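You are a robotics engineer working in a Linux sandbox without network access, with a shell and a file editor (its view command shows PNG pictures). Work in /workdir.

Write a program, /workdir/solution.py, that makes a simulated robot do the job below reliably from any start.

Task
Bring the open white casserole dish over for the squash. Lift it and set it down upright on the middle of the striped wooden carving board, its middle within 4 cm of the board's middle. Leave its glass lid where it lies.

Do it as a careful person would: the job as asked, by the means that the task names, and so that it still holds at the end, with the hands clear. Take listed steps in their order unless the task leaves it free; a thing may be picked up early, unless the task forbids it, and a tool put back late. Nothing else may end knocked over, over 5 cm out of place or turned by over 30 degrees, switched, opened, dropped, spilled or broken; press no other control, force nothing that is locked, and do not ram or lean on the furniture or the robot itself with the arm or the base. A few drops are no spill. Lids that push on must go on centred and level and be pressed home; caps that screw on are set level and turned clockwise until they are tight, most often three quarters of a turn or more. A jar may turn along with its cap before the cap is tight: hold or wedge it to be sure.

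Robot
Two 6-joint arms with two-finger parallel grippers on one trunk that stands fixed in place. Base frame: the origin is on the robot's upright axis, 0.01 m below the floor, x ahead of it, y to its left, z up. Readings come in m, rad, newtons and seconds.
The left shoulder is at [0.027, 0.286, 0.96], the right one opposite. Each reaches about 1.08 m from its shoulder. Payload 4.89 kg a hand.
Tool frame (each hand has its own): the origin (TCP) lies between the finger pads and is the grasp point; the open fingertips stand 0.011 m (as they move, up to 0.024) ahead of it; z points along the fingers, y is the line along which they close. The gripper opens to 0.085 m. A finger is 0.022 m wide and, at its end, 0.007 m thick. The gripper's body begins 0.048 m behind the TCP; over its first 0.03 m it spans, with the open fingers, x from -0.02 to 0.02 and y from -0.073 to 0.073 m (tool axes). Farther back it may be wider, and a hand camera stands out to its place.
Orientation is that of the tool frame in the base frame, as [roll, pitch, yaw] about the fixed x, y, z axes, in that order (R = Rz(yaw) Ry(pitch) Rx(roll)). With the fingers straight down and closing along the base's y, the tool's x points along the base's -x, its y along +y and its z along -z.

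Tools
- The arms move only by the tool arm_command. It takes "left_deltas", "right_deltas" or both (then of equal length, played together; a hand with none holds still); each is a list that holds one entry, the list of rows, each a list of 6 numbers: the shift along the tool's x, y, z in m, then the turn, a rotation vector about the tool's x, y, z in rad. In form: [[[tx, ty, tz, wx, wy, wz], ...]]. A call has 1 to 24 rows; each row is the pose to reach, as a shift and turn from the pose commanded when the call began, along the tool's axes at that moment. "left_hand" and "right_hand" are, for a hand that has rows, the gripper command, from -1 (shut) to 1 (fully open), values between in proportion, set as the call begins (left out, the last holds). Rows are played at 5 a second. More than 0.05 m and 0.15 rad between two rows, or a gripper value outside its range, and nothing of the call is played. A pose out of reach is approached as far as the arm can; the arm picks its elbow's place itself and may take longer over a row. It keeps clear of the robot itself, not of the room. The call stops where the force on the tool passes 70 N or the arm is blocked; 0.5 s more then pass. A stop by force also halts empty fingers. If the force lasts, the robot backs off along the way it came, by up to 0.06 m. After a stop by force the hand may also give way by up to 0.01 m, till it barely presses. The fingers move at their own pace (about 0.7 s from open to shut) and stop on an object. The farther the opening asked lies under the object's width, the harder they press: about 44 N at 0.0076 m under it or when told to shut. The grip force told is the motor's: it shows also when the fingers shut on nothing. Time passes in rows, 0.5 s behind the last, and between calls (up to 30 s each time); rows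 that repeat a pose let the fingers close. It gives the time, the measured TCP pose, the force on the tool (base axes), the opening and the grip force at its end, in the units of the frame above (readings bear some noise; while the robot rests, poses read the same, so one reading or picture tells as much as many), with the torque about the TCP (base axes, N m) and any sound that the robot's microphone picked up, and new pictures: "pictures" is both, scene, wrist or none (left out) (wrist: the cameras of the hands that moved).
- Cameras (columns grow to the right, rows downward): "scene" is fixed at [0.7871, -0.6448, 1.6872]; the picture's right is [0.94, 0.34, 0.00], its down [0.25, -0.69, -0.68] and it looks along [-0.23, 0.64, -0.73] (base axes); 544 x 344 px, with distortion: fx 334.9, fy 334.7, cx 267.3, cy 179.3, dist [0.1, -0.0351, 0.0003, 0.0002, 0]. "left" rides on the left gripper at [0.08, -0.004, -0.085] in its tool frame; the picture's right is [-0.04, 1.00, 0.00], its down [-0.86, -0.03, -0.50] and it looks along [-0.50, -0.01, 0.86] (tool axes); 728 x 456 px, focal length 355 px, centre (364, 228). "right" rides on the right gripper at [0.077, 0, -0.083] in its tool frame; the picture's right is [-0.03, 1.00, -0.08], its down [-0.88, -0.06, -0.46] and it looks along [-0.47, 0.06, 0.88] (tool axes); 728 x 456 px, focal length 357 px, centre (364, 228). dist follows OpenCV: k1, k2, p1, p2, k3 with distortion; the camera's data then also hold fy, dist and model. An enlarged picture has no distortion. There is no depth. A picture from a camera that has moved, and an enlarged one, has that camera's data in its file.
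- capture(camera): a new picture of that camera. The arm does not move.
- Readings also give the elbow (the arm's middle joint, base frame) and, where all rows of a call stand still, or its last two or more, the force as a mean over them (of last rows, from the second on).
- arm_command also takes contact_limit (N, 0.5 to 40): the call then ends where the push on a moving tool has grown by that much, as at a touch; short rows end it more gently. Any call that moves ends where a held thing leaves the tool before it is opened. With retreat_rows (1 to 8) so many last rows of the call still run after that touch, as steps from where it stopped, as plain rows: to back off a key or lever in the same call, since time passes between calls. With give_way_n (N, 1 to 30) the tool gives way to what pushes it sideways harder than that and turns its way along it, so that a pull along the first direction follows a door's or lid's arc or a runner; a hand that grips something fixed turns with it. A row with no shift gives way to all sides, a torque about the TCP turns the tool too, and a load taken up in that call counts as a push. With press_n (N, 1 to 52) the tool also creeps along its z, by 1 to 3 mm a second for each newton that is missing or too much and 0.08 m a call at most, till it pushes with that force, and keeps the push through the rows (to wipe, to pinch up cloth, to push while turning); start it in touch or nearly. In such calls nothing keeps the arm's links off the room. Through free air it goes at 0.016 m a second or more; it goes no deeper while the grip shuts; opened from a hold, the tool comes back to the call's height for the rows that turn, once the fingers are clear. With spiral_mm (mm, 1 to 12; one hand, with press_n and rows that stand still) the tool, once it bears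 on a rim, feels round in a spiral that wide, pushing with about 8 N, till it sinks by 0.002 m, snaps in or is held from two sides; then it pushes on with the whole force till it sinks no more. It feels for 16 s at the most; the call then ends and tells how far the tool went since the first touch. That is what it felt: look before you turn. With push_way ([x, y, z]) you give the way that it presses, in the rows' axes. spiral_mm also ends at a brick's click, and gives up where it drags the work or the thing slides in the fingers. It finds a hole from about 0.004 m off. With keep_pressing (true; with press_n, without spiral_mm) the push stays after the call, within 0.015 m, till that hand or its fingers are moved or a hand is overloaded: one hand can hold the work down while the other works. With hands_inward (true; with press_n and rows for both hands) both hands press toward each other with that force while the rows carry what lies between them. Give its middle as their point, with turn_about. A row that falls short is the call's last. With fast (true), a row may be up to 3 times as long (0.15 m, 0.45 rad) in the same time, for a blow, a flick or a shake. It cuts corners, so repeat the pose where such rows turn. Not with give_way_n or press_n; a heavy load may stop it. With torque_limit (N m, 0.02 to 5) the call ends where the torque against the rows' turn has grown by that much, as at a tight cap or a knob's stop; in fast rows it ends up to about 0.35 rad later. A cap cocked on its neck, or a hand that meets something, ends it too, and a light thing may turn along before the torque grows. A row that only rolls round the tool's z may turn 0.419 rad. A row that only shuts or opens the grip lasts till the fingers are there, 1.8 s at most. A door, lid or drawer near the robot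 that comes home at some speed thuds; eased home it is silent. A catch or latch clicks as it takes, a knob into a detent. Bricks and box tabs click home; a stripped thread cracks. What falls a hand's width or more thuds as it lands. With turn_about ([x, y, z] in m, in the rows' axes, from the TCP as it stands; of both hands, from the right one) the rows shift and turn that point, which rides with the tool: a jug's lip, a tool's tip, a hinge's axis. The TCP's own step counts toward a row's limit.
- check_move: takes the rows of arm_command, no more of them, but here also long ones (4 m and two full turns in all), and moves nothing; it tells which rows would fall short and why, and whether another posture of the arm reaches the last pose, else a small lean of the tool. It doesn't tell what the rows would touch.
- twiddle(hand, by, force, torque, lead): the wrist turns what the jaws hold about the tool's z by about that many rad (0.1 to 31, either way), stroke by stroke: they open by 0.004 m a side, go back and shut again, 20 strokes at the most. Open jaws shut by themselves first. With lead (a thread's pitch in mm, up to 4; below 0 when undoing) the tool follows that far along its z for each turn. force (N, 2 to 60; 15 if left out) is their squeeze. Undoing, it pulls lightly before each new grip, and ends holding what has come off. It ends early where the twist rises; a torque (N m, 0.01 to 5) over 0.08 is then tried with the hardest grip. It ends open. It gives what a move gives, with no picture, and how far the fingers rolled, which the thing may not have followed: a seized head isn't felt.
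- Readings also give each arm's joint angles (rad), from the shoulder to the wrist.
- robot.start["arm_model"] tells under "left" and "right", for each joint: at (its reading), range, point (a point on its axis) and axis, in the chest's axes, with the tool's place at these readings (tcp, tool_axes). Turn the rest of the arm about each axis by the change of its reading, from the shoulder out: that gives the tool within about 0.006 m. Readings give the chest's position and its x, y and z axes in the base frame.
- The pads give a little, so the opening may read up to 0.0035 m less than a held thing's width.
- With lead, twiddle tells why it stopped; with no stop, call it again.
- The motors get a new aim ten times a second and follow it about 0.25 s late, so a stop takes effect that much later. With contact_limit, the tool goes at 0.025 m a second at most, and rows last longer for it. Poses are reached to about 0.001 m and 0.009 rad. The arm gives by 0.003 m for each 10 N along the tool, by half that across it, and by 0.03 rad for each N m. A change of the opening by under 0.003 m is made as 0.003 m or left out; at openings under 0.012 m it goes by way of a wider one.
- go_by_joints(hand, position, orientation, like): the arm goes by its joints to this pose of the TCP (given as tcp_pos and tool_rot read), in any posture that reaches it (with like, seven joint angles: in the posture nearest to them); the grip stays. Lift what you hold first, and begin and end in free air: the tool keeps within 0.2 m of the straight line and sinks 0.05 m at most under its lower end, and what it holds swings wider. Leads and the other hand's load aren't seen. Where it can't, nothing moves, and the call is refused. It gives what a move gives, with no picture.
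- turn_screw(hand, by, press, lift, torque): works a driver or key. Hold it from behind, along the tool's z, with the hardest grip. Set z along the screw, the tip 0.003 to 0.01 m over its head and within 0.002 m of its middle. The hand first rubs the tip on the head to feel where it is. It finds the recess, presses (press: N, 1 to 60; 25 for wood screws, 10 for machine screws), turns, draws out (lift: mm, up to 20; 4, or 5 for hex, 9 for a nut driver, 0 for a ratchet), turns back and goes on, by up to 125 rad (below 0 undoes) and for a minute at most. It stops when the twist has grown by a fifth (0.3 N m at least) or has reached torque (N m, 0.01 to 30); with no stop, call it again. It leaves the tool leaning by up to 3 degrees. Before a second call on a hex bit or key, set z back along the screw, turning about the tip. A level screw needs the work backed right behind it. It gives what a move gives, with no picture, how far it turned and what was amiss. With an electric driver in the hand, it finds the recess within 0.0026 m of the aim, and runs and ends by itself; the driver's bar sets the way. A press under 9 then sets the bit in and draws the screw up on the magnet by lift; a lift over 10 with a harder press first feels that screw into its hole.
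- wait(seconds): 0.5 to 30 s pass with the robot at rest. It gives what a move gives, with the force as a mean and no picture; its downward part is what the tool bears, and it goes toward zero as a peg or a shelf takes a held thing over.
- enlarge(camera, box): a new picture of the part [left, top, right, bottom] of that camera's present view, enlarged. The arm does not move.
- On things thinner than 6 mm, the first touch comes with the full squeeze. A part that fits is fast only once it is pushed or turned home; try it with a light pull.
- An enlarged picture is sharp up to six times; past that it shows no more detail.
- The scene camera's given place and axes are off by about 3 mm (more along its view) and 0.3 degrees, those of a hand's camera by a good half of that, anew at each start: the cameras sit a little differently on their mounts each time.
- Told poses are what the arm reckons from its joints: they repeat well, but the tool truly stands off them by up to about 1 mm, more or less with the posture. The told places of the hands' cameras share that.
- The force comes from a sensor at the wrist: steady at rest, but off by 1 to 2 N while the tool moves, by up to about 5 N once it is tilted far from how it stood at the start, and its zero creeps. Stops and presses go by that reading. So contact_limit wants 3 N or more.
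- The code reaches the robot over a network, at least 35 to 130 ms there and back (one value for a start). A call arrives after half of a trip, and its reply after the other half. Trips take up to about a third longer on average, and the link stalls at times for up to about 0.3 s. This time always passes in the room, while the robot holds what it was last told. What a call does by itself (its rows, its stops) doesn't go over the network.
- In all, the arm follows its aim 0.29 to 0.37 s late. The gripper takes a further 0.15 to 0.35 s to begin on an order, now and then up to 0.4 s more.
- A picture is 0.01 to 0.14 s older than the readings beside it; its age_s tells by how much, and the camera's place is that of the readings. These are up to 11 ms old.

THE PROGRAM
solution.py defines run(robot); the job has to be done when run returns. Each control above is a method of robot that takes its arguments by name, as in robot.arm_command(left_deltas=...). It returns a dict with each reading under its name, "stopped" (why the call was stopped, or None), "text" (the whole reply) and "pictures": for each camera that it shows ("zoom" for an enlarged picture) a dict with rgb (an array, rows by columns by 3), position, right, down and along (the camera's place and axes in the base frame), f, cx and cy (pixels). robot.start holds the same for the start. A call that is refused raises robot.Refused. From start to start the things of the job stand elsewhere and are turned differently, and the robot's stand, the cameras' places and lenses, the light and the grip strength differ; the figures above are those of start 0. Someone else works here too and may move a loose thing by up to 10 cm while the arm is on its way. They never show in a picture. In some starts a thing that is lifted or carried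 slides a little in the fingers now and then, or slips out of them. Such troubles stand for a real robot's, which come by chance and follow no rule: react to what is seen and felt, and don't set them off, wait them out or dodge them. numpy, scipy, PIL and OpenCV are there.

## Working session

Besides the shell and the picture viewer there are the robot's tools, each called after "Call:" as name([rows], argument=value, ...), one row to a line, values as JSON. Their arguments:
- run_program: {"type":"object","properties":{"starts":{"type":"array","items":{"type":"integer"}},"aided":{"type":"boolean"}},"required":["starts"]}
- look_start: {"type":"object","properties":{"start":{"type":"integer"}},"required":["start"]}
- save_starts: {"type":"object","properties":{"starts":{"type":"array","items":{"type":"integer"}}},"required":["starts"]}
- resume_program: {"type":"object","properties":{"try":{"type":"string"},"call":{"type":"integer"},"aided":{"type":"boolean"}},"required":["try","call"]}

Start 0 reads:
clock: 0.0
left_tcp_pos: [0.435, 0.1904, 1.2578]
left_tool_rot: [-3.142, 0.002, -3.14]
left_ft_force: [0.0, 0.0, 0.0]
left_wrist_torque: [0.0, 0.0, 0.0]
left_opening: 0.0852
left_gripper_force: 0.1
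left_joint angles: [0.239, -0.131, 0.0, 1.395, 1.265, 1.571, 0.241]
left_elbow: [0.005, 0.426, 1.3808]
right_tcp_pos: [0.4242, -0.212, 1.2603]
right_tool_rot: [3.14, 0.0, 3.142]
right_ft_force: [0.0, 0.0, 0.0]
right_wrist_torque: [0.0, 0.0, 0.0]
right_opening: 0.0852
right_gripper_force: 0.0
right_joint angles: [0.192, -0.176, 0.0, 1.426, 1.25, 1.569, 0.192]
right_elbow: [-0.0149, -0.427, 1.378]
chest position: [0.0001, -0.0001, 0.9601]
chest axes: [[1.0, 0.0002, 0.0], [-0.0002, 1.0, 0.0], [0.0, 0.0, 1.0]]
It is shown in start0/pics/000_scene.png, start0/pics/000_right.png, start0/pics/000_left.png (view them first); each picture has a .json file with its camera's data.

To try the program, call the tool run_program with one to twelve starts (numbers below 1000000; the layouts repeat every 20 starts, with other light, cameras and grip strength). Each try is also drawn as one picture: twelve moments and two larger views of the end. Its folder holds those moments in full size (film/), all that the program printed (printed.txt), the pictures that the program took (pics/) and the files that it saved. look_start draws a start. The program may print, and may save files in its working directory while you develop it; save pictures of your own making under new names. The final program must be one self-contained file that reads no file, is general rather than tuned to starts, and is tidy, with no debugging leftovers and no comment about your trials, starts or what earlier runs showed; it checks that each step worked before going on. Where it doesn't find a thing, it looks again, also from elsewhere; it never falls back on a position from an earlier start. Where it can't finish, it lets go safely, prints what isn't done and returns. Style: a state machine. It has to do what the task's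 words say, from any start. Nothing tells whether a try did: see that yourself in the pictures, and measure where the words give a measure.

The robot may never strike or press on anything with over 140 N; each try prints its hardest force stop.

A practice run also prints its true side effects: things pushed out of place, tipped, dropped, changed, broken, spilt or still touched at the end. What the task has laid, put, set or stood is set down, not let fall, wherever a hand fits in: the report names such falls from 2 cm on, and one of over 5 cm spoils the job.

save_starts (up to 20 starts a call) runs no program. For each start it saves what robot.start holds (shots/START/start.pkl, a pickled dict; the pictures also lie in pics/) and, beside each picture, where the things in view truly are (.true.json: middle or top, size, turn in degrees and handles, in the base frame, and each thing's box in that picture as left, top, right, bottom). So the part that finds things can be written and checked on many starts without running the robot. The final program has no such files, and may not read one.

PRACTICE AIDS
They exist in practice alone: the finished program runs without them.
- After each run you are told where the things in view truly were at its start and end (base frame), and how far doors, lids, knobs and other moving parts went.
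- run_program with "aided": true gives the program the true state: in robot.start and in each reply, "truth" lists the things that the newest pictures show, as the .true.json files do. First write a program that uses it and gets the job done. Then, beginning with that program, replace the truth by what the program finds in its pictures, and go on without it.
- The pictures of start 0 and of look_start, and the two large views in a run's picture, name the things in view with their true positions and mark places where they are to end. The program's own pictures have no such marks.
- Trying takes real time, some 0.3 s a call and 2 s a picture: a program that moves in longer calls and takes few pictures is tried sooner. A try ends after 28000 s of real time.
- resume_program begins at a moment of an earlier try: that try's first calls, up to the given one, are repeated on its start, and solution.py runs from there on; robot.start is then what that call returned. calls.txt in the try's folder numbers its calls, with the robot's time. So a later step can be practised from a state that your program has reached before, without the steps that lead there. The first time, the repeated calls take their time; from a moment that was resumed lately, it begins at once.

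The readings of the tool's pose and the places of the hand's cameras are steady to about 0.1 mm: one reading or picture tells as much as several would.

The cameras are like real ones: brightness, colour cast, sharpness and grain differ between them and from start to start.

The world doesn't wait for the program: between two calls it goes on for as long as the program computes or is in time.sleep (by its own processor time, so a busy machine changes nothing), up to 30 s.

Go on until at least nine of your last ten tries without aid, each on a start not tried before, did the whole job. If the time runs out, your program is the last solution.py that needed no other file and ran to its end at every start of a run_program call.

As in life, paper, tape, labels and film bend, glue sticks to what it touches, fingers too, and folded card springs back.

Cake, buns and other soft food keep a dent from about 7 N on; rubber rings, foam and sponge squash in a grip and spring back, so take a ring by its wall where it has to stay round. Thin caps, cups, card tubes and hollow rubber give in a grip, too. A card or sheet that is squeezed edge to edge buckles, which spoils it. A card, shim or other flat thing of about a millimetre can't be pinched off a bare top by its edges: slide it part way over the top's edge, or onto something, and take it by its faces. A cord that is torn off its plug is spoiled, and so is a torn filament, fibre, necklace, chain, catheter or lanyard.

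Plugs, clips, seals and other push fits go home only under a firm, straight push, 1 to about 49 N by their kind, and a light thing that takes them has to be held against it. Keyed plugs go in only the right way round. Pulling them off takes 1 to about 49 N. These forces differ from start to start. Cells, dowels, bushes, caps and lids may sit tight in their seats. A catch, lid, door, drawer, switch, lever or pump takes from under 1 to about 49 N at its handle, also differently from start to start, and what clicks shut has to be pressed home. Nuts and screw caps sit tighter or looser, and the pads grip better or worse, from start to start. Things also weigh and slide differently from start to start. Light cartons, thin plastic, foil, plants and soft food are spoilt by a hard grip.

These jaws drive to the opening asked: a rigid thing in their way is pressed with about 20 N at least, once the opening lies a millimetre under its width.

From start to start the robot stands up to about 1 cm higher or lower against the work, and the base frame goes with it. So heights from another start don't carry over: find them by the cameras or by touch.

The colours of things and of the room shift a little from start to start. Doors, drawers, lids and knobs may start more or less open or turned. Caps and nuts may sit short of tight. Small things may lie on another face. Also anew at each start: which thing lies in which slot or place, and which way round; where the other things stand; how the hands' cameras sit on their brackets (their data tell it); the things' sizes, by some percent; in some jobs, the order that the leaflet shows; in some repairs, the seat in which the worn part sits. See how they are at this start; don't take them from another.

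```bash
cd /workdir; ls -laR . | head -50; cat start0/pics/*.json; nproc; python3 -c "import cv2, scipy, numpy; print(cv2.__version__, scipy.__version__, numpy.__version__)"; pip list 2>/dev/null
```

```text
.:
total 16
drwxr-xr-x  4 agent agent 4096 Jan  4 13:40 .
drwxr-xr-x 22 root  root  4096 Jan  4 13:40 ..
drwxr-xr-x  2 agent agent 4096 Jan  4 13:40 pics
drwxr-xr-x  3 agent agent 4096 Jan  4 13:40 start0

./pics:
total 8
drwxr-xr-x 2 agent agent 4096 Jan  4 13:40 .
drwxr-xr-x 4 agent agent 4096 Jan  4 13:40 ..

./start0:
total 12
drwxr-xr-x 3 agent agent 4096 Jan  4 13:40 .
drwxr-xr-x 4 agent agent 4096 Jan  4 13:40 ..
drwxr-xr-x 2 agent agent 4096 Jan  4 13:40 pics

./start0/pics:
total 1264
drwxr-xr-x 2 agent agent   4096 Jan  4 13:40 .
drwxr-xr-x 3 agent agent   4096 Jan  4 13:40 ..
-rw-r--r-- 1 agent agent    198 Jan  1  1970 000_left.json
-rw-r--r-- 1 agent agent 497425 Jan  1  1970 000_left.png
-rw-r--r-- 1 agent agent    197 Jan  1  1970 000_right.json
-rw-r--r-- 1 agent agent 445768 Jan  1  1970 000_right.png
-rw-r--r-- 1 agent agent    272 Jan  1  1970 000_scene.json
-rw-r--r-- 1 agent agent 326058 Jan  1  1970 000_scene.png
{"position": [0.3547, 0.1856, 1.3417], "right": [0.0341, 0.9994, 0.0048], "down": [0.864, -0.0319, 0.5025], "along": [0.5023, -0.0131, -0.8646], "f": 355.4, "cx": 364.0, "cy": 228.0, "age_s": 0.033}{"position": [0.3463, -0.2126, 1.3436], "right": [0.0254, 0.9965, 0.0801], "down": [0.8846, -0.0597, 0.4625], "along": [0.4657, 0.0592, -0.883], "f": 357.4, "cx": 364.0, "cy": 228.0, "age_s": 0.03}{"position": [0.7871, -0.6448, 1.6872], "right": [0.9405, 0.3398, 0.0], "down": [0.2496, -0.691, -0.6784], "along": [-0.2305, 0.6381, -0.7347], "f": 334.9, "cx": 267.3, "cy": 179.3, "fy": 334.7, "dist": [0.1, -0.0351, 0.0003, 0.0002, 0], "model": "radial",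 "age_s": 0.066}2
4.12.0 1.16.1 2.3.5
```

View /workdir/start0/pics/000_scene.png

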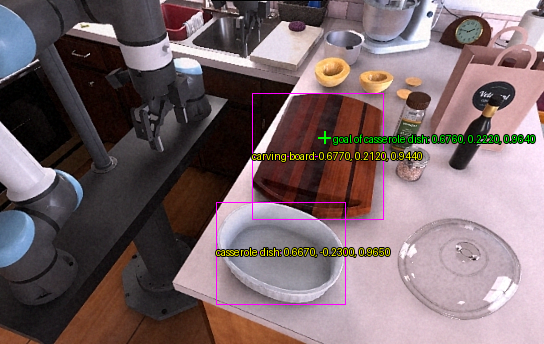

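View /workdir/start0/pics/000_right.png

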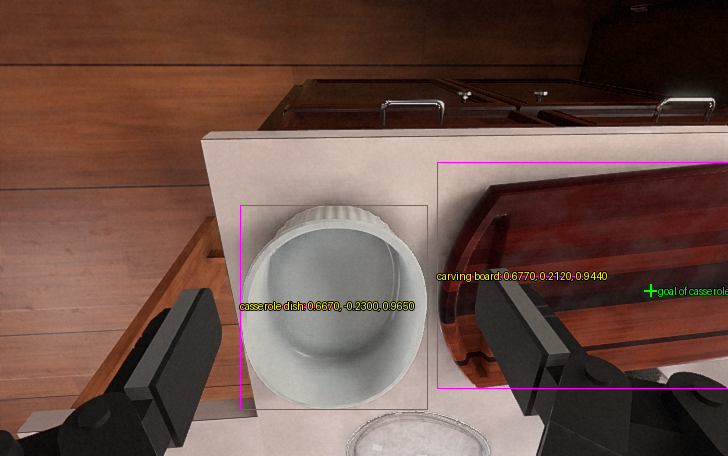

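View /workdir/start0/pics/000_left.png

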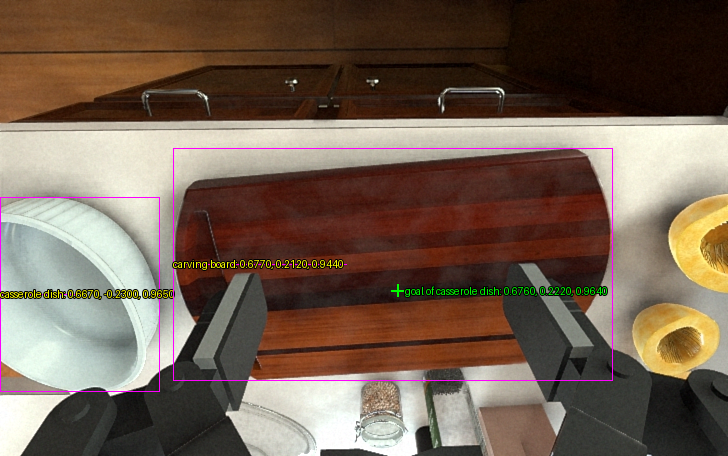

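Call:
save_starts(starts=[0,1,2,3,4,5,6,7,8,9,10,11,12,13,14,15,16,17,18,19])

```text
shots/0: start.pkl, pics/000_scene.true.json, pics/000_right.true.json, pics/000_left.true.json
shots/1: start.pkl, pics/000_scene.true.json, pics/000_right.true.json, pics/000_left.true.json
shots/2: start.pkl, pics/000_scene.true.json, pics/000_right.true.json, pics/000_left.true.json
shots/3: start.pkl, pics/000_scene.true.json, pics/000_right.true.json, pics/000_left.true.json
shots/4: start.pkl, pics/000_scene.true.json, pics/000_right.true.json, pics/000_left.true.json
shots/5: start.pkl, pics/000_scene.true.json, pics/000_right.true.json, pics/000_left.true.json
shots/6: start.pkl, pics/000_scene.true.json, pics/000_right.true.json, pics/000_left.true.json
shots/7: start.pkl, pics/000_scene.true.json, pics/000_right.true.json, pics/000_left.true.json
shots/8: start.pkl, pics/000_scene.true.json, pics/000_right.true.json, pics/000_left.true.json
shots/9: start.pkl, pics/000_scene.true.json, pics/000_right.true.json, pics/000_left.true.json
shots/10: start.pkl, pics/000_scene.true.json, pics/000_right.true.json, pics/000_left.true.json
shots/11: start.pkl, pics/000_scene.true.json, pics/000_right.true.json, pics/000_left.true.json
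shots/12: start.pkl, pics/000_scene.true.json, pics/000_right.true.json, pics/000_left.true.json
shots/13: start.pkl, pics/000_scene.true.json, pics/000_right.true.json, pics/000_left.true.json
shots/14: start.pkl, pics/000_scene.true.json, pics/000_right.true.json, pics/000_left.true.json
shots/15: start.pkl, pics/000_scene.true.json, pics/000_right.true.json, pics/000_left.true.json
shots/16: start.pkl, pics/000_scene.true.json, pics/000_right.true.json, pics/000_left.true.json
shots/17: start.pkl, pics/000_scene.true.json, pics/000_right.true.json, pics/000_left.true.json
shots/18: start.pkl, pics/000_scene.true.json, pics/000_right.true.json, pics/000_left.true.json
shots/19: start.pkl, pics/000_scene.true.json, pics/000_right.true.json, pics/000_left.true.json
```

```bash
cd /workdir; ls shots/0/pics; cat shots/0/pics/000_scene.true.json; echo; python3 -c "
import pickle,json,numpy as np
s=pickle.load(open('shots/0/start.pkl','rb'))
for k,v in s.items():
    if k!='pictures': print(k,':',v)
for k,v in s['pictures'].items(): print(k,{a:(b if a!='rgb' else b.shape) for a,b in v.items()})
for i in range(20):
    print(i,json.load(open(f'shots/{i}/pics/000_scene.true.json')))
"
python3 -c "
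import cv2,numpy as np
for c in ['scene','left','right']:
  for h in range(2):
    ims=[cv2.resize(cv2.imread(f'shots/{i}/pics/000_{c}.png'),(544,344),interpolation=cv2.INTER_AREA) for i in range(h*10,h*10+10)]
    for i,im in enumerate(ims): cv2.putText(im,str(i+h*10),(5,25),0,0.9,(0,255,0),2)
    ims+= [ims[0]*0]*2
    cv2.imwrite(f'pics/m_{c}{h}.png',np.vstack([np.hstack(ims[r*3:r*3+3]) for r in range(4)]))
"
```

```text
000_left.json
000_left.png
000_left.true.json
000_right.json
000_right.png
000_right.true.json
000_scene.json
000_scene.png
000_scene.true.json
{"time_s": 0.0, "things": [{"name": "casserole dish", "centre": [0.667, -0.23, 0.965], "size": [0.301, 0.225, 0.083], "yaw": 175.0, "tilt": 0, "foot_top_z": [0.924, 1.006], "box": [216, 202, 345, 304]}, {"name": "carving board", "top": [0.676, 0.222, 0.964], "size": [0.42, 0.31], "yaw": 93.0}, {"name": "carving board", "centre": [0.677, 0.212, 0.944], "size": [0.588, 0.344, 0.04], "yaw": 93.0, "tilt": 0, "foot_top_z": [0.924, 0.964], "box": [252, 93, 383, 219]}]}
stopped : None
text : clock: 0.0
left_tcp_pos: [0.435, 0.1904, 1.2578]
left_tool_rot: [-3.142, 0.002, -3.14]
left_ft_force: [0.0, 0.0, 0.0]
left_wrist_torque: [0.0, 0.0, 0.0]
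left_opening: 0.0852
left_gripper_force: 0.1
left_joint angles: [0.239, -0.131, 0.0, 1.395, 1.265, 1.571, 0.241]
left_elbow: [0.005, 0.426, 1.3808]
right_tcp_pos: [0.4242, -0.212, 1.2603]
right_tool_rot: [3.14, 0.0, 3.142]
right_ft_force: [0.0, 0.0, 0.0]
right_wrist_torque: [0.0, 0.0, 0.0]
right_opening: 0.0852
right_gripper_force: 0.0
right_joint angles: [0.192, -0.176, 0.0, 1.426, 1.25, 1.569, 0.192]
right_elbow: [-0.0149, -0.427, 1.378]
chest position: [0.0001, -0.0001, 0.9601]
chest axes: [[1.0, 0.0002, 0.0], [-0.0002, 1.0, 0.0], [0.0, 0.0, 1.0]]
clock : 0.0
left_tcp_pos : [0.435, 0.1904, 1.2578]
left_tool_rot : [-3.142, 0.002, -3.14]
left_ft_force : [0.0, 0.0, 0.0]
left_wrist_torque : [0.0, 0.0, 0.0]
left_opening : 0.0852
left_gripper_force : 0.1
left_joint angles : [0.239, -0.131, 0.0, 1.395, 1.265, 1.571, 0.241]
left_elbow : [0.005, 0.426, 1.3808]
right_tcp_pos : [0.4242, -0.212, 1.2603]
right_tool_rot : [3.14, 0.0, 3.142]
right_ft_force : [0.0, 0.0, 0.0]
right_wrist_torque : [0.0, 0.0, 0.0]
right_opening : 0.0852
right_gripper_force : 0.0
right_joint angles : [0.192, -0.176, 0.0, 1.426, 1.25, 1.569, 0.192]
right_elbow : [-0.0149, -0.427, 1.378]
chest position : [0.0001, -0.0001, 0.9601]
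chest axes : [[1.0, 0.0002, 0.0], [-0.0002, 1.0, 0.0], [0.0, 0.0, 1.0]]
arm_model : {'left': {'at': [0.23963, -0.13038, 0.0, 1.39452, 1.26536, 1.57132, 0.24068], 'range': [[-2.96706, 2.96706], [-1.65806, 1.95477], [0.0, 0.0], [0.03491, 2.86234], [-1.15192, 4.76475], [-2.96706, 2.96706], [-3.05433, 3.05433]], 'point': [[0.06, 0.42, 0.0], [0.0273, 0.2859, 0.0], [0.0273, 0.2859, 0.0], [0.0047, 0.4263, 0.4214], [0.3677, 0.3376, 0.5397], [0.3376, 0.2142, 0.5397], [0.4348, 0.1905, 0.4399]], 'axis': [[0.0, 0.0, -1.0], [0.2373, 0.9714, 0.0], [0.0, 0.0, 0.0], [0.2373, 0.9714, 0.0], [-0.2373, -0.9714, 0.0], [0.9714, -0.2373, 0.0012], [-0.0013, -0.0002, 1.0]], 'slides': [False, False, False, False, False, False, False], 'tcp': [0.435, 0.1906, 0.2978], 'tool_axes': [[-1.0, -0.0011, -0.0013], [-0.0011, 1.0, 0.0002], [0.0013, 0.0002, -1.0]]}, 'right': {'at': [0.19181, -0.17663, 0.0, 1.42628, 1.24931, 1.56835, 0.19146], 'range': [[-2.96706, 2.96706], [-1.65806, 1.95477], [0.0, 0.0], [0.03491, 2.86234], [-1.15192, 4.76475], [-2.96706, 2.96706], [-3.05433, 3.05433]], 'point': [[0.06, -0.42, 0.0], [0.0337, -0.2845, 0.0], [0.0337, -0.2845, 0.0], [-0.0147, -0.4274, 0.4184], [0.3505, -0.3565, 0.5421], [0.3263, -0.2318, 0.5421], [0.4244, -0.2125, 0.4421]], 'axis': [[0.0, 0.0, 1.0], [-0.1906, 0.9817, 0.0], [0.0, 0.0, 0.0], [-0.1906, 0.9817, 0.0], [0.1906, -0.9817, 0.0], [-0.9817, -0.1906, 0.0004], [-0.0008, 0.0023, -1.0]], 'slides': [False, False, False, False, False, False, False], 'tcp': [0.4242, -0.2122, 0.3001], 'tool_axes': [[-1.0, -0.0003, 0.0008], [-0.0003, 1.0, 0.0023], [-0.0008, 0.0023, -1.0]]}}
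scene {'position': array([ 0.7871, -0.6448,  1.6872]), 'right': array([0.9405, 0.3398, 0.    ]), 'down': array([ 0.2496, -0.691 , -0.6784]), 'along': array([-0.2305,  0.6381, -0.7347]), 'f': 334.9, 'cx': 267.3, 'cy': 179.3, 'fy': 334.7, 'dist': array([ 0.1   , -0.0351,  0.0003,  0.0002,  0.    ]), 'model': 'radial', 'age_s': 0.066, 'rgb': (344, 544, 3)}
right {'position': array([ 0.3463, -0.2126,  1.3436]), 'right': array([0.0254, 0.9965, 0.0801]), 'down': array([ 0.8846, -0.0597,  0.4625]), 'along': array([ 0.4657,  0.0592, -0.883 ]), 'f': 357.4, 'cx': 364.0, 'cy': 228.0, 'age_s': 0.03, 'rgb': (456, 728, 3)}
left {'position': array([0.3547, 0.1856, 1.3417]), 'right': array([0.0341, 0.9994, 0.0048]), 'down': array([ 0.864 , -0.0319,  0.5025]), 'along': array([ 0.5023, -0.0131, -0.8646]), 'f': 355.4, 'cx': 364.0, 'cy': 228.0, 'age_s': 0.033, 'rgb': (456, 728, 3)}
0 {'time_s': 0.0, 'things': [{'name': 'casserole dish', 'centre': [0.667, -0.23, 0.965], 'size': [0.301, 0.225, 0.083], 'yaw': 175.0, 'tilt': 0, 'foot_top_z': [0.924, 1.006], 'box': [216, 202, 345, 304]}, {'name': 'carving board', 'top': [0.676, 0.222, 0.964], 'size': [0.42, 0.31], 'yaw': 93.0}, {'name': 'carving board', 'centre': [0.677, 0.212, 0.944], 'size': [0.588, 0.344, 0.04], 'yaw': 93.0, 'tilt': 0, 'foot_top_z': [0.924, 0.964], 'box': [252, 93, 383, 219]}]}
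1 {'time_s': 0.0, 'things': [{'name': 'casserole dish', 'centre': [0.682, -0.187, 0.948], 'size': [0.284, 0.212, 0.078], 'yaw': 177.0, 'tilt': 0, 'foot_top_z': [0.909, 0.987], 'box': [153, 145, 242, 201]}, {'name': 'carving board', 'top': [0.62, 0.288, 0.949], 'size': [0.42, 0.31], 'yaw': 100.0}, {'name': 'carving board', 'centre': [0.622, 0.278, 0.929], 'size': [0.588, 0.344, 0.04], 'yaw': 100.0, 'tilt': 0, 'foot_top_z': [0.909, 0.949], 'box': [190, 185, 417, 342]}, {'name': 'salt jar lid', 'centre': [0.893, 0.3, 0.989], 'handles': [[0.903, 0.272, 0.99]], 'moves': 'turns', 'axis': [-0.94, -0.34, 0.0], 'pivot': [0.878, 0.341, 0.983], 'now': -0.0, 'shut_open': [0.0, 125.0], 'box': [189, 263, 216, 283]}, {'name': 'pepper jar cap', 'centre': [0.887, 0.427, 1.097], 'size': [0.062, 0.061, 0.024], 'yaw': 11.0, 'tilt': 0, 'foot_top_z': [1.085, 1.109], 'box': [216, 255, 249, 284]}, {'name': 'pan cupboard second drawer', 'centre': [0.654, -0.037, 0.751], 'handles': [[0.421, -0.06, 0.77]], 'moves': 'slides', 'axis': [-0.99, -0.1, 0.0], 'now': 0.0, 'shut_open': [0.0, 0.38]}, {'name': 'salt jar', 'centre': [0.893, 0.301, 0.946], 'size': [0.074, 0.073, 0.073], 'yaw': 20.0, 'tilt': 0, 'foot_top_z': [0.909, 0.983]}]}
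2 {'time_s': 0.0, 'things': [{'name': 'casserole dish', 'centre': [0.582, -0.225, 0.955], 'size': [0.298, 0.222, 0.082], 'yaw': -24.0, 'tilt': 0, 'foot_top_z': [0.915, 0.996], 'box': [190, 93, 289, 152]}, {'name': 'carving board', 'top': [0.687, 0.209, 0.955], 'size': [0.42, 0.31], 'yaw': 89.0}, {'name': 'carving board', 'centre': [0.687, 0.199, 0.935], 'size': [0.588, 0.344, 0.04], 'yaw': 89.0, 'tilt': 0, 'foot_top_z': [0.915, 0.955], 'box': [164, 154, 379, 348]}]}
3 {'time_s': 0.0, 'things': [{'name': 'casserole dish', 'centre': [0.575, -0.139, 0.965], 'size': [0.3, 0.224, 0.082], 'yaw': -6.0, 'tilt': 0, 'foot_top_z': [0.923, 1.006], 'box': [108, 162, 229, 289]}, {'name': 'carving board', 'top': [0.574, 0.301, 0.963], 'size': [0.42, 0.31], 'yaw': 98.0}, {'name': 'carving board', 'centre': [0.575, 0.291, 0.943], 'size': [0.588, 0.344, 0.04], 'yaw': 98.0, 'tilt': 0, 'foot_top_z': [0.923, 0.963], 'box': [240, 152, 537, 315]}, {'name': 'pepper jar cap', 'centre': [0.881, 0.451, 1.112], 'size': [0.062, 0.061, 0.024], 'yaw': 59.0, 'tilt': 0, 'foot_top_z': [1.1, 1.124], 'box': [544, 267, 557, 302]}, {'name': 'salt jar clasp', 'centre': [0.81, 0.259, 1.009], 'handles': [[0.809, 0.255, 1.023]], 'moves': 'turns', 'axis': [0.92, -0.38, 0.0], 'pivot': [0.811, 0.26, 0.985], 'now': 0.0, 'shut_open': [0.0, 100.0], 'box': [400, 284, 406, 310]}, {'name': 'salt jar lid', 'centre': [0.827, 0.299, 1.004], 'handles': [[0.815, 0.271, 1.004]], 'moves': 'turns', 'axis': [-0.92, 0.38, 0.0], 'pivot': [0.843, 0.339, 0.997], 'now': -0.0, 'shut_open': [0.0, 125.0], 'box': [399, 284, 457, 329]}, {'name': 'salt jar', 'centre': [0.827, 0.299, 0.96], 'size': [0.074, 0.073, 0.073], 'yaw': -22.0, 'tilt': 0, 'foot_top_z': [0.923, 0.997], 'box': [399, 292, 460, 348]}, {'name': 'squash half', 'centre': [0.475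, 0.701, 0.961], 'size': [0.139, 0.114, 0.074], 'yaw': 95.0, 'tilt': 0, 'foot_top_z': [0.923, 0.998], 'box': [518, 147, 555, 193]}, {'name': 'pepper jar', 'centre': [0.881, 0.451, 1.022], 'size': [0.064, 0.072, 0.197], 'yaw': 59.0, 'tilt': 0, 'foot_top_z': [0.923, 1.12], 'box': [504, 277, 558, 351]}, {'name': 'oil bottle cap', 'centre': [0.959, 0.368, 1.16], 'size': [0.031, 0.03, 0.019], 'yaw': 73.0, 'tilt': 0, 'foot_top_z': [1.151, 1.17], 'box': [542, 305, 558, 336]}, {'name': 'squash half', 'centre': [0.624, 0.729, 0.957], 'size': [0.126, 0.111, 0.067], 'yaw': 66.0, 'tilt': 0, 'foot_top_z': [0.923, 0.99]}]}
4 {'time_s': 0.0, 'things': [{'name': 'casserole dish', 'centre': [0.565, -0.238, 0.961], 'size': [0.295, 0.22, 0.081], 'yaw': 6.0, 'tilt': 0, 'foot_top_z': [0.921, 1.002], 'box': [135, 102, 244, 188]}, {'name': 'carving board', 'top': [0.668, 0.198, 0.961], 'size': [0.42, 0.31], 'yaw': 92.0}, {'name': 'carving board', 'centre': [0.669, 0.188, 0.941], 'size': [0.588, 0.344, 0.04], 'yaw': 92.0, 'tilt': 0, 'foot_top_z': [0.921, 0.961], 'box': [136, 174, 427, 348]}, {'name': 'pepper jar', 'centre': [0.916, 0.316, 1.019], 'size': [0.064, 0.072, 0.197], 'yaw': 40.0, 'tilt': 0, 'foot_top_z': [0.921, 1.118]}]}
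5 {'time_s': 0.0, 'things': [{'name': 'casserole dish', 'centre': [0.667, -0.124, 0.951], 'size': [0.313, 0.233, 0.086], 'yaw': 151.0, 'tilt': 0, 'foot_top_z': [0.908, 0.993], 'box': [116, 149, 247, 224]}, {'name': 'carving board', 'top': [0.619, 0.346, 0.948], 'size': [0.42, 0.31], 'yaw': 101.0}, {'name': 'carving board', 'centre': [0.621, 0.337, 0.928], 'size': [0.588, 0.344, 0.04], 'yaw': 101.0, 'tilt': 0, 'foot_top_z': [0.908, 0.948], 'box': [182, 196, 498, 349]}, {'name': 'pepper jar cap', 'centre': [0.86, 0.463, 1.096], 'size': [0.062, 0.061, 0.024], 'yaw': 21.0, 'tilt': 0, 'foot_top_z': [1.084, 1.108], 'box': [259, 301, 308, 347]}]}
6 {'time_s': 0.0, 'things': [{'name': 'casserole dish', 'centre': [0.564, -0.186, 0.953], 'size': [0.313, 0.234, 0.086], 'yaw': -173.0, 'tilt': 0, 'foot_top_z': [0.91, 0.996], 'box': [137, 180, 267, 302]}, {'name': 'carving board', 'top': [0.605, 0.309, 0.95], 'size': [0.42, 0.31], 'yaw': 99.0}, {'name': 'carving board', 'centre': [0.607, 0.3, 0.93], 'size': [0.588, 0.344, 0.04], 'yaw': 99.0, 'tilt': 0, 'foot_top_z': [0.91, 0.95], 'box': [267, 108, 482, 269]}, {'name': 'pepper jar cap', 'centre': [0.845, 0.493, 1.099], 'size': [0.062, 0.061, 0.024], 'yaw': -6.0, 'tilt': 0, 'foot_top_z': [1.087, 1.111], 'box': [516, 136, 555, 162]}, {'name': 'salt jar lid', 'centre': [0.888, 0.349, 0.991], 'handles': [[0.913, 0.334, 0.991]], 'moves': 'turns', 'axis': [-0.51, -0.86, 0.0], 'pivot': [0.85, 0.371, 0.984], 'now': -0.0, 'shut_open': [0.0, 125.0], 'box': [469, 207, 510, 240]}]}
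7 {'time_s': 0.0, 'things': [{'name': 'casserole dish', 'centre': [0.562, -0.201, 0.955], 'size': [0.277, 0.206, 0.076], 'yaw': 25.0, 'tilt': 0, 'foot_top_z': [0.917, 0.993], 'box': [115, 148, 218, 249]}, {'name': 'carving board', 'top': [0.616, 0.281, 0.957], 'size': [0.42, 0.31], 'yaw': 94.0}, {'name': 'carving board', 'centre': [0.617, 0.271, 0.937], 'size': [0.588, 0.344, 0.04], 'yaw': 94.0, 'tilt': 0, 'foot_top_z': [0.917, 0.957], 'box': [247, 167, 549, 305]}, {'name': 'salt jar lid', 'centre': [0.867, 0.28, 0.998], 'handles': [[0.872, 0.251, 0.998]], 'moves': 'turns', 'axis': [-0.98, -0.18, 0.0], 'pivot': [0.859, 0.322, 0.991], 'now': -0.0, 'shut_open': [0.0, 125.0], 'box': [395, 289, 453, 336]}, {'name': 'salt jar clasp', 'centre': [0.875, 0.238, 1.003], 'handles': [[0.875, 0.234, 1.017]], 'moves': 'turns', 'axis': [0.98, 0.18, 0.0], 'pivot': [0.874, 0.239, 0.979], 'now': 0.0, 'shut_open': [0.0, 100.0], 'box': [395, 301, 405, 326]}, {'name': 'salt jar', 'centre': [0.867, 0.28, 0.954], 'size': [0.074, 0.073, 0.073], 'yaw': 11.0, 'tilt': 0, 'foot_top_z': [0.917, 0.991], 'box': [394, 296, 455, 349]}, {'name': 'pan cupboard first drawer', 'centre': [0.618, 0.4, 0.759], 'handles': [[0.385, 0.402, 0.778]], 'moves': 'slides', 'axis': [-1.0, 0.01, 0.0], 'now': 0.0, 'shut_open': [0.0, 0.38]}, {'name': 'pepper jar', 'centre': [0.895, 0.476, 1.016], 'size': [0.064, 0.072, 0.197], 'yaw': 37.0, 'tilt': 0, 'foot_top_z': [0.917, 1.114], 'box': [522, 299, 555, 352]}]}
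8 {'time_s': 0.0, 'things': [{'name': 'casserole dish', 'centre': [0.669, -0.257, 0.962], 'size': [0.293, 0.218, 0.08], 'yaw': -8.0, 'tilt': 0, 'foot_top_z': [0.922, 1.003], 'box': [233, 200, 360, 294]}, {'name': 'carving board', 'top': [0.581, 0.224, 0.962], 'size': [0.42, 0.31], 'yaw': 98.0}, {'name': 'carving board', 'centre': [0.582, 0.214, 0.942], 'size': [0.588, 0.344, 0.04], 'yaw': 98.0, 'tilt': 0, 'foot_top_z': [0.922, 0.962], 'box': [225, 81, 343, 197]}]}
9 {'time_s': 0.0, 'things': [{'name': 'casserole dish', 'centre': [0.788, -0.174, 0.955], 'size': [0.294, 0.219, 0.081], 'yaw': 14.0, 'tilt': 0, 'foot_top_z': [0.914, 0.995], 'box': [236, 199, 378, 295]}, {'name': 'carving board', 'top': [0.652, 0.293, 0.954], 'size': [0.42, 0.31], 'yaw': 101.0}, {'name': 'carving board', 'centre': [0.654, 0.284, 0.934], 'size': [0.588, 0.344, 0.04], 'yaw': 101.0, 'tilt': 0, 'foot_top_z': [0.914, 0.954], 'box': [235, 97, 360, 201]}, {'name': 'salt jar lid', 'centre': [0.918, 0.322, 0.995], 'handles': [[0.933, 0.297, 0.995]], 'moves': 'turns', 'axis': [-0.85, -0.53, 0.0], 'pivot': [0.895, 0.359, 0.988], 'now': -0.0, 'shut_open': [0.0, 125.0], 'box': [377, 124, 404, 141]}]}
10 {'time_s': 0.0, 'things': [{'name': 'casserole dish', 'centre': [0.659, -0.228, 0.951], 'size': [0.297, 0.222, 0.081], 'yaw': -16.0, 'tilt': 0, 'foot_top_z': [0.91, 0.992], 'box': [149, 80, 260, 155]}, {'name': 'carving board', 'top': [0.693, 0.249, 0.95], 'size': [0.42, 0.31], 'yaw': 91.0}, {'name': 'carving board', 'centre': [0.694, 0.239, 0.93], 'size': [0.588, 0.344, 0.04], 'yaw': 91.0, 'tilt': 0, 'foot_top_z': [0.91, 0.95], 'box': [174, 152, 433, 347]}]}
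11 {'time_s': 0.0, 'things': [{'name': 'casserole dish', 'centre': [0.625, -0.221, 0.952], 'size': [0.308, 0.23, 0.084], 'yaw': -10.0, 'tilt': 0, 'foot_top_z': [0.91, 0.994], 'box': [173, 172, 270, 280]}, {'name': 'carving board', 'top': [0.675, 0.24, 0.95], 'size': [0.42, 0.31], 'yaw': 97.0}, {'name': 'carving board', 'centre': [0.676, 0.23, 0.93], 'size': [0.588, 0.344, 0.04], 'yaw': 97.0, 'tilt': 0, 'foot_top_z': [0.91, 0.95], 'box': [264, 91, 451, 254]}, {'name': 'pan cupboard first drawer', 'centre': [0.671, 0.358, 0.751], 'handles': [[0.437, 0.348, 0.771]], 'moves': 'slides', 'axis': [-1.0, -0.04, 0.0], 'now': 0.0, 'shut_open': [0.0, 0.38]}]}
12 {'time_s': 0.0, 'things': [{'name': 'casserole dish', 'centre': [0.562, -0.286, 0.953], 'size': [0.31, 0.232, 0.085], 'yaw': 171.0, 'tilt': 0, 'foot_top_z': [0.911, 0.996], 'box': [86, 124, 217, 232]}, {'name': 'carving board', 'top': [0.675, 0.186, 0.951], 'size': [0.42, 0.31], 'yaw': 89.0}, {'name': 'carving board', 'centre': [0.675, 0.176, 0.931], 'size': [0.588, 0.344, 0.04], 'yaw': 89.0, 'tilt': 0, 'foot_top_z': [0.911, 0.951], 'box': [217, 171, 556, 345]}, {'name': 'pan cupboard second drawer', 'centre': [0.643, -0.138, 0.752], 'handles': [[0.41, -0.114, 0.772]], 'moves': 'slides', 'axis': [-0.99, 0.1, 0.0], 'now': 0.0, 'shut_open': [0.0, 0.38]}, {'name': 'pepper jar cap', 'centre': [0.94, 0.325, 1.099], 'size': [0.062, 0.061, 0.024], 'yaw': 57.0, 'tilt': 0, 'foot_top_z': [1.087, 1.111], 'box': [495, 275, 559, 330]}]}
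13 {'time_s': 0.0, 'things': [{'name': 'casserole dish', 'centre': [0.702, -0.195, 0.948], 'size': [0.292, 0.218, 0.08], 'yaw': -173.0, 'tilt': 0, 'foot_top_z': [0.908, 0.988], 'box': [113, 80, 231, 158]}, {'name': 'carving board', 'top': [0.591, 0.273, 0.948], 'size': [0.42, 0.31], 'yaw': 97.0}, {'name': 'carving board', 'centre': [0.592, 0.263, 0.928], 'size': [0.588, 0.344, 0.04], 'yaw': 97.0, 'tilt': 0, 'foot_top_z': [0.908, 0.948], 'box': [161, 144, 440, 347]}, {'name': 'pepper jar cap', 'centre': [0.823, 0.432, 1.096], 'size': [0.062, 0.061, 0.024], 'yaw': -28.0, 'tilt': 0, 'foot_top_z': [1.084, 1.108], 'box': [155, 280, 204, 331]}, {'name': 'pan cupboard second drawer', 'centre': [0.605, -0.053, 0.749], 'handles': [[0.372, -0.063, 0.769]], 'moves': 'slides', 'axis': [-1.0, -0.04, 0.0], 'now': 0.0, 'shut_open': [0.0, 0.38]}, {'name': 'pepper jar', 'centre': [0.823, 0.432, 1.006], 'size': [0.064, 0.072, 0.197], 'yaw': -28.0, 'tilt': 0, 'foot_top_z': [0.908, 1.105], 'box': [157, 297, 214, 345]}]}
14 {'time_s': 0.0, 'things': [{'name': 'casserole dish', 'centre': [0.641, -0.214, 0.955], 'size': [0.28, 0.209, 0.077], 'yaw': -166.0, 'tilt': 0, 'foot_top_z': [0.917, 0.994], 'box': [218, 202, 330, 289]}, {'name': 'carving board', 'top': [0.585, 0.259, 0.957], 'size': [0.42, 0.31], 'yaw': 100.0}, {'name': 'carving board', 'centre': [0.586, 0.249, 0.937], 'size': [0.588, 0.344, 0.04], 'yaw': 100.0, 'tilt': 0, 'foot_top_z': [0.917, 0.957], 'box': [262, 84, 401, 212]}, {'name': 'salt jar lid', 'centre': [0.873, 0.273, 0.997], 'handles': [[0.901, 0.264, 0.998]], 'moves': 'turns', 'axis': [-0.32, -0.95, 0.0], 'pivot': [0.832, 0.287, 0.991], 'now': -0.0, 'shut_open': [0.0, 125.0], 'box': [414, 149, 443, 169]}, {'name': 'pepper jar cap', 'centre': [0.836, 0.465, 1.105], 'size': [0.062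, 0.061, 0.024], 'yaw': 42.0, 'tilt': 0, 'foot_top_z': [1.093, 1.117], 'box': [438, 82, 463, 101]}, {'name': 'salt jar', 'centre': [0.873, 0.273, 0.954], 'size': [0.074, 0.073, 0.073], 'yaw': 71.0, 'tilt': 0, 'foot_top_z': [0.917, 0.99], 'box': [408, 150, 441, 183]}, {'name': 'salt jar clasp', 'centre': [0.914, 0.259, 1.003], 'handles': [[0.918, 0.258, 1.017]], 'moves': 'turns', 'axis': [0.32, 0.95, 0.0], 'pivot': [0.913, 0.26, 0.979], 'now': 0.0, 'shut_open': [0.0, 100.0], 'box': [436, 162, 448, 173]}, {'name': 'pepper jar', 'centre': [0.836, 0.465, 1.015], 'size': [0.064, 0.072, 0.197], 'yaw': 42.0, 'tilt': 0, 'foot_top_z': [0.917, 1.114], 'box': [416, 92, 459, 142]}]}
15 {'time_s': 0.0, 'things': [{'name': 'casserole dish', 'centre': [0.648, -0.186, 0.948], 'size': [0.284, 0.212, 0.078], 'yaw': 13.0, 'tilt': 0, 'foot_top_z': [0.909, 0.986], 'box': [104, 130, 208, 242]}, {'name': 'carving board', 'top': [0.636, 0.297, 0.949], 'size': [0.42, 0.31], 'yaw': 96.0}, {'name': 'carving board', 'centre': [0.637, 0.287, 0.929], 'size': [0.588, 0.344, 0.04], 'yaw': 96.0, 'tilt': 0, 'foot_top_z': [0.909, 0.949], 'box': [220, 166, 507, 347]}, {'name': 'pepper jar', 'centre': [0.878, 0.492, 1.007], 'size': [0.064, 0.072, 0.197], 'yaw': 50.0, 'tilt': 0, 'foot_top_z': [0.909, 1.106]}, {'name': 'squash half', 'centre': [0.531, 0.702, 0.947], 'size': [0.131, 0.115, 0.077], 'yaw': 63.0, 'tilt': 0, 'foot_top_z': [0.909, 0.986], 'box': [541, 250, 554, 293]}, {'name': 'salt jar', 'centre': [0.921, 0.285, 0.945], 'size': [0.074, 0.073, 0.073], 'yaw': 70.0, 'tilt': 0, 'foot_top_z': [0.909, 0.982]}, {'name': 'olive oil bottle', 'centre': [0.965, 0.374, 1.03], 'size': [0.052, 0.052, 0.243], 'yaw': -20.0, 'tilt': 0, 'foot_top_z': [0.909, 1.152]}, {'name': 'squash half', 'centre': [0.705, 0.721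, 0.944], 'size': [0.121, 0.108, 0.07], 'yaw': 62.0, 'tilt': 0, 'foot_top_z': [0.909, 0.979]}]}
16 {'time_s': 0.0, 'things': [{'name': 'casserole dish', 'centre': [0.683, -0.248, 0.951], 'size': [0.285, 0.212, 0.078], 'yaw': 168.0, 'tilt': 0, 'foot_top_z': [0.912, 0.99], 'box': [153, 177, 263, 291]}, {'name': 'carving board', 'top': [0.63, 0.215, 0.952], 'size': [0.42, 0.31], 'yaw': 97.0}, {'name': 'carving board', 'centre': [0.631, 0.205, 0.932], 'size': [0.588, 0.344, 0.04], 'yaw': 97.0, 'tilt': 0, 'foot_top_z': [0.912, 0.952], 'box': [256, 116, 481, 247]}, {'name': 'pepper jar cap', 'centre': [0.889, 0.412, 1.101], 'size': [0.062, 0.061, 0.024], 'yaw': 57.0, 'tilt': 0, 'foot_top_z': [1.089, 1.113], 'box': [514, 126, 550, 151]}, {'name': 'pepper jar', 'centre': [0.889, 0.412, 1.011], 'size': [0.064, 0.072, 0.197], 'yaw': 57.0, 'tilt': 0, 'foot_top_z': [0.912, 1.109], 'box': [488, 140, 548, 216]}, {'name': 'salt jar clasp', 'centre': [0.931, 0.232, 0.998], 'handles': [[0.93, 0.229, 1.012]], 'moves': 'turns', 'axis': [0.96, -0.27, 0.0], 'pivot': [0.931, 0.234, 0.974], 'now': 0.0, 'shut_open': [0.0, 100.0], 'box': [468, 205, 480, 226]}, {'name': 'pan cupboard first drawer', 'centre': [0.626, 0.333, 0.754], 'handles': [[0.393, 0.325, 0.773]], 'moves': 'slides', 'axis': [-1.0, -0.04, 0.0], 'now': 0.0, 'shut_open': [0.0, 0.38]}, {'name': 'salt jar lid', 'centre': [0.942, 0.274, 0.993], 'handles': [[0.934, 0.245, 0.993]], 'moves': 'turns', 'axis': [-0.96, 0.27, 0.0], 'pivot': [0.954, 0.315, 0.986], 'now': -0.0, 'shut_open': [0.0, 125.0], 'box': [470, 199, 514, 228]}, {'name': 'squash half', 'centre': [0.532, 0.619, 0.953], 'size': [0.131, 0.109, 0.081], 'yaw': 134.0, 'tilt': 0, 'foot_top_z': [0.912, 0.993], 'box': [436, 93, 473, 128]}, {'name': 'salt jar', 'centre': [0.942, 0.274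, 0.949], 'size': [0.074, 0.073, 0.073], 'yaw': -15.0, 'tilt': 0, 'foot_top_z': [0.912, 0.986], 'box': [464, 206, 510, 252]}]}
17 {'time_s': 0.0, 'things': [{'name': 'casserole dish', 'centre': [0.642, -0.276, 0.96], 'size': [0.315, 0.236, 0.086], 'yaw': 151.0, 'tilt': 0, 'foot_top_z': [0.917, 1.004], 'box': [105, 138, 232, 237]}, {'name': 'carving board', 'top': [0.695, 0.218, 0.957], 'size': [0.42, 0.31], 'yaw': 90.0}, {'name': 'carving board', 'centre': [0.695, 0.208, 0.937], 'size': [0.588, 0.344, 0.04], 'yaw': 90.0, 'tilt': 0, 'foot_top_z': [0.917, 0.957], 'box': [239, 173, 521, 339]}, {'name': 'pepper jar cap', 'centre': [0.948, 0.387, 1.105], 'size': [0.062, 0.061, 0.024], 'yaw': -1.0, 'tilt': 0, 'foot_top_z': [1.093, 1.117], 'box': [480, 294, 534, 341]}, {'name': 'salt jar clasp', 'centre': [0.934, 0.244, 1.003], 'handles': [[0.933, 0.241, 1.017]], 'moves': 'turns', 'axis': [0.92, -0.38, 0.0], 'pivot': [0.935, 0.245, 0.979], 'now': 0.0, 'shut_open': [0.0, 100.0], 'box': [386, 315, 396, 338]}, {'name': 'salt jar lid', 'centre': [0.951, 0.284, 0.997], 'handles': [[0.939, 0.256, 0.998]], 'moves': 'turns', 'axis': [-0.92, 0.38, 0.0], 'pivot': [0.968, 0.324, 0.991], 'now': -0.0, 'shut_open': [0.0, 125.0], 'box': [387, 319, 440, 347]}, {'name': 'pepper jar', 'centre': [0.948, 0.387, 1.016], 'size': [0.064, 0.072, 0.197], 'yaw': -1.0, 'tilt': 0, 'foot_top_z': [0.917, 1.114], 'box': [452, 305, 527, 350]}, {'name': 'squash half', 'centre': [0.641, 0.621, 0.958], 'size': [0.131, 0.114, 0.081], 'yaw': 27.0, 'tilt': 0, 'foot_top_z': [0.917, 0.999], 'box': [542, 224, 549, 252]}, {'name': 'salt jar', 'centre': [0.951, 0.284, 0.954], 'size': [0.074, 0.073, 0.073], 'yaw': -23.0, 'tilt': 0, 'foot_top_z': [0.917, 0.991], 'box': [387, 326, 434, 347]}, {'name': 'pan cupboard first drawer',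 'centre': [0.705, 0.336, 0.759], 'handles': [[0.472, 0.355, 0.778]], 'moves': 'slides', 'axis': [-1.0, 0.08, 0.0], 'now': 0.0, 'shut_open': [0.0, 0.38]}]}
18 {'time_s': 0.0, 'things': [{'name': 'casserole dish', 'centre': [0.652, -0.28, 0.947], 'size': [0.28, 0.209, 0.077], 'yaw': 1.0, 'tilt': 0, 'foot_top_z': [0.908, 0.985], 'box': [228, 209, 346, 298]}, {'name': 'carving board', 'top': [0.664, 0.197, 0.948], 'size': [0.42, 0.31], 'yaw': 92.0}, {'name': 'carving board', 'centre': [0.665, 0.187, 0.928], 'size': [0.588, 0.344, 0.04], 'yaw': 92.0, 'tilt': 0, 'foot_top_z': [0.908, 0.948], 'box': [257, 78, 383, 209]}]}
19 {'time_s': 0.0, 'things': [{'name': 'casserole dish', 'centre': [0.655, -0.24, 0.95], 'size': [0.272, 0.203, 0.075], 'yaw': -174.0, 'tilt': 0, 'foot_top_z': [0.913, 0.988], 'box': [135, 104, 243, 186]}, {'name': 'carving board', 'top': [0.657, 0.241, 0.953], 'size': [0.42, 0.31], 'yaw': 97.0}, {'name': 'carving board', 'centre': [0.658, 0.231, 0.933], 'size': [0.588, 0.344, 0.04], 'yaw': 97.0, 'tilt': 0, 'foot_top_z': [0.913, 0.953], 'box': [162, 174, 458, 357]}, {'name': 'pepper jar', 'centre': [0.894, 0.421, 1.012], 'size': [0.064, 0.072, 0.197], 'yaw': 55.0, 'tilt': 0, 'foot_top_z': [0.913, 1.11]}]}
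```

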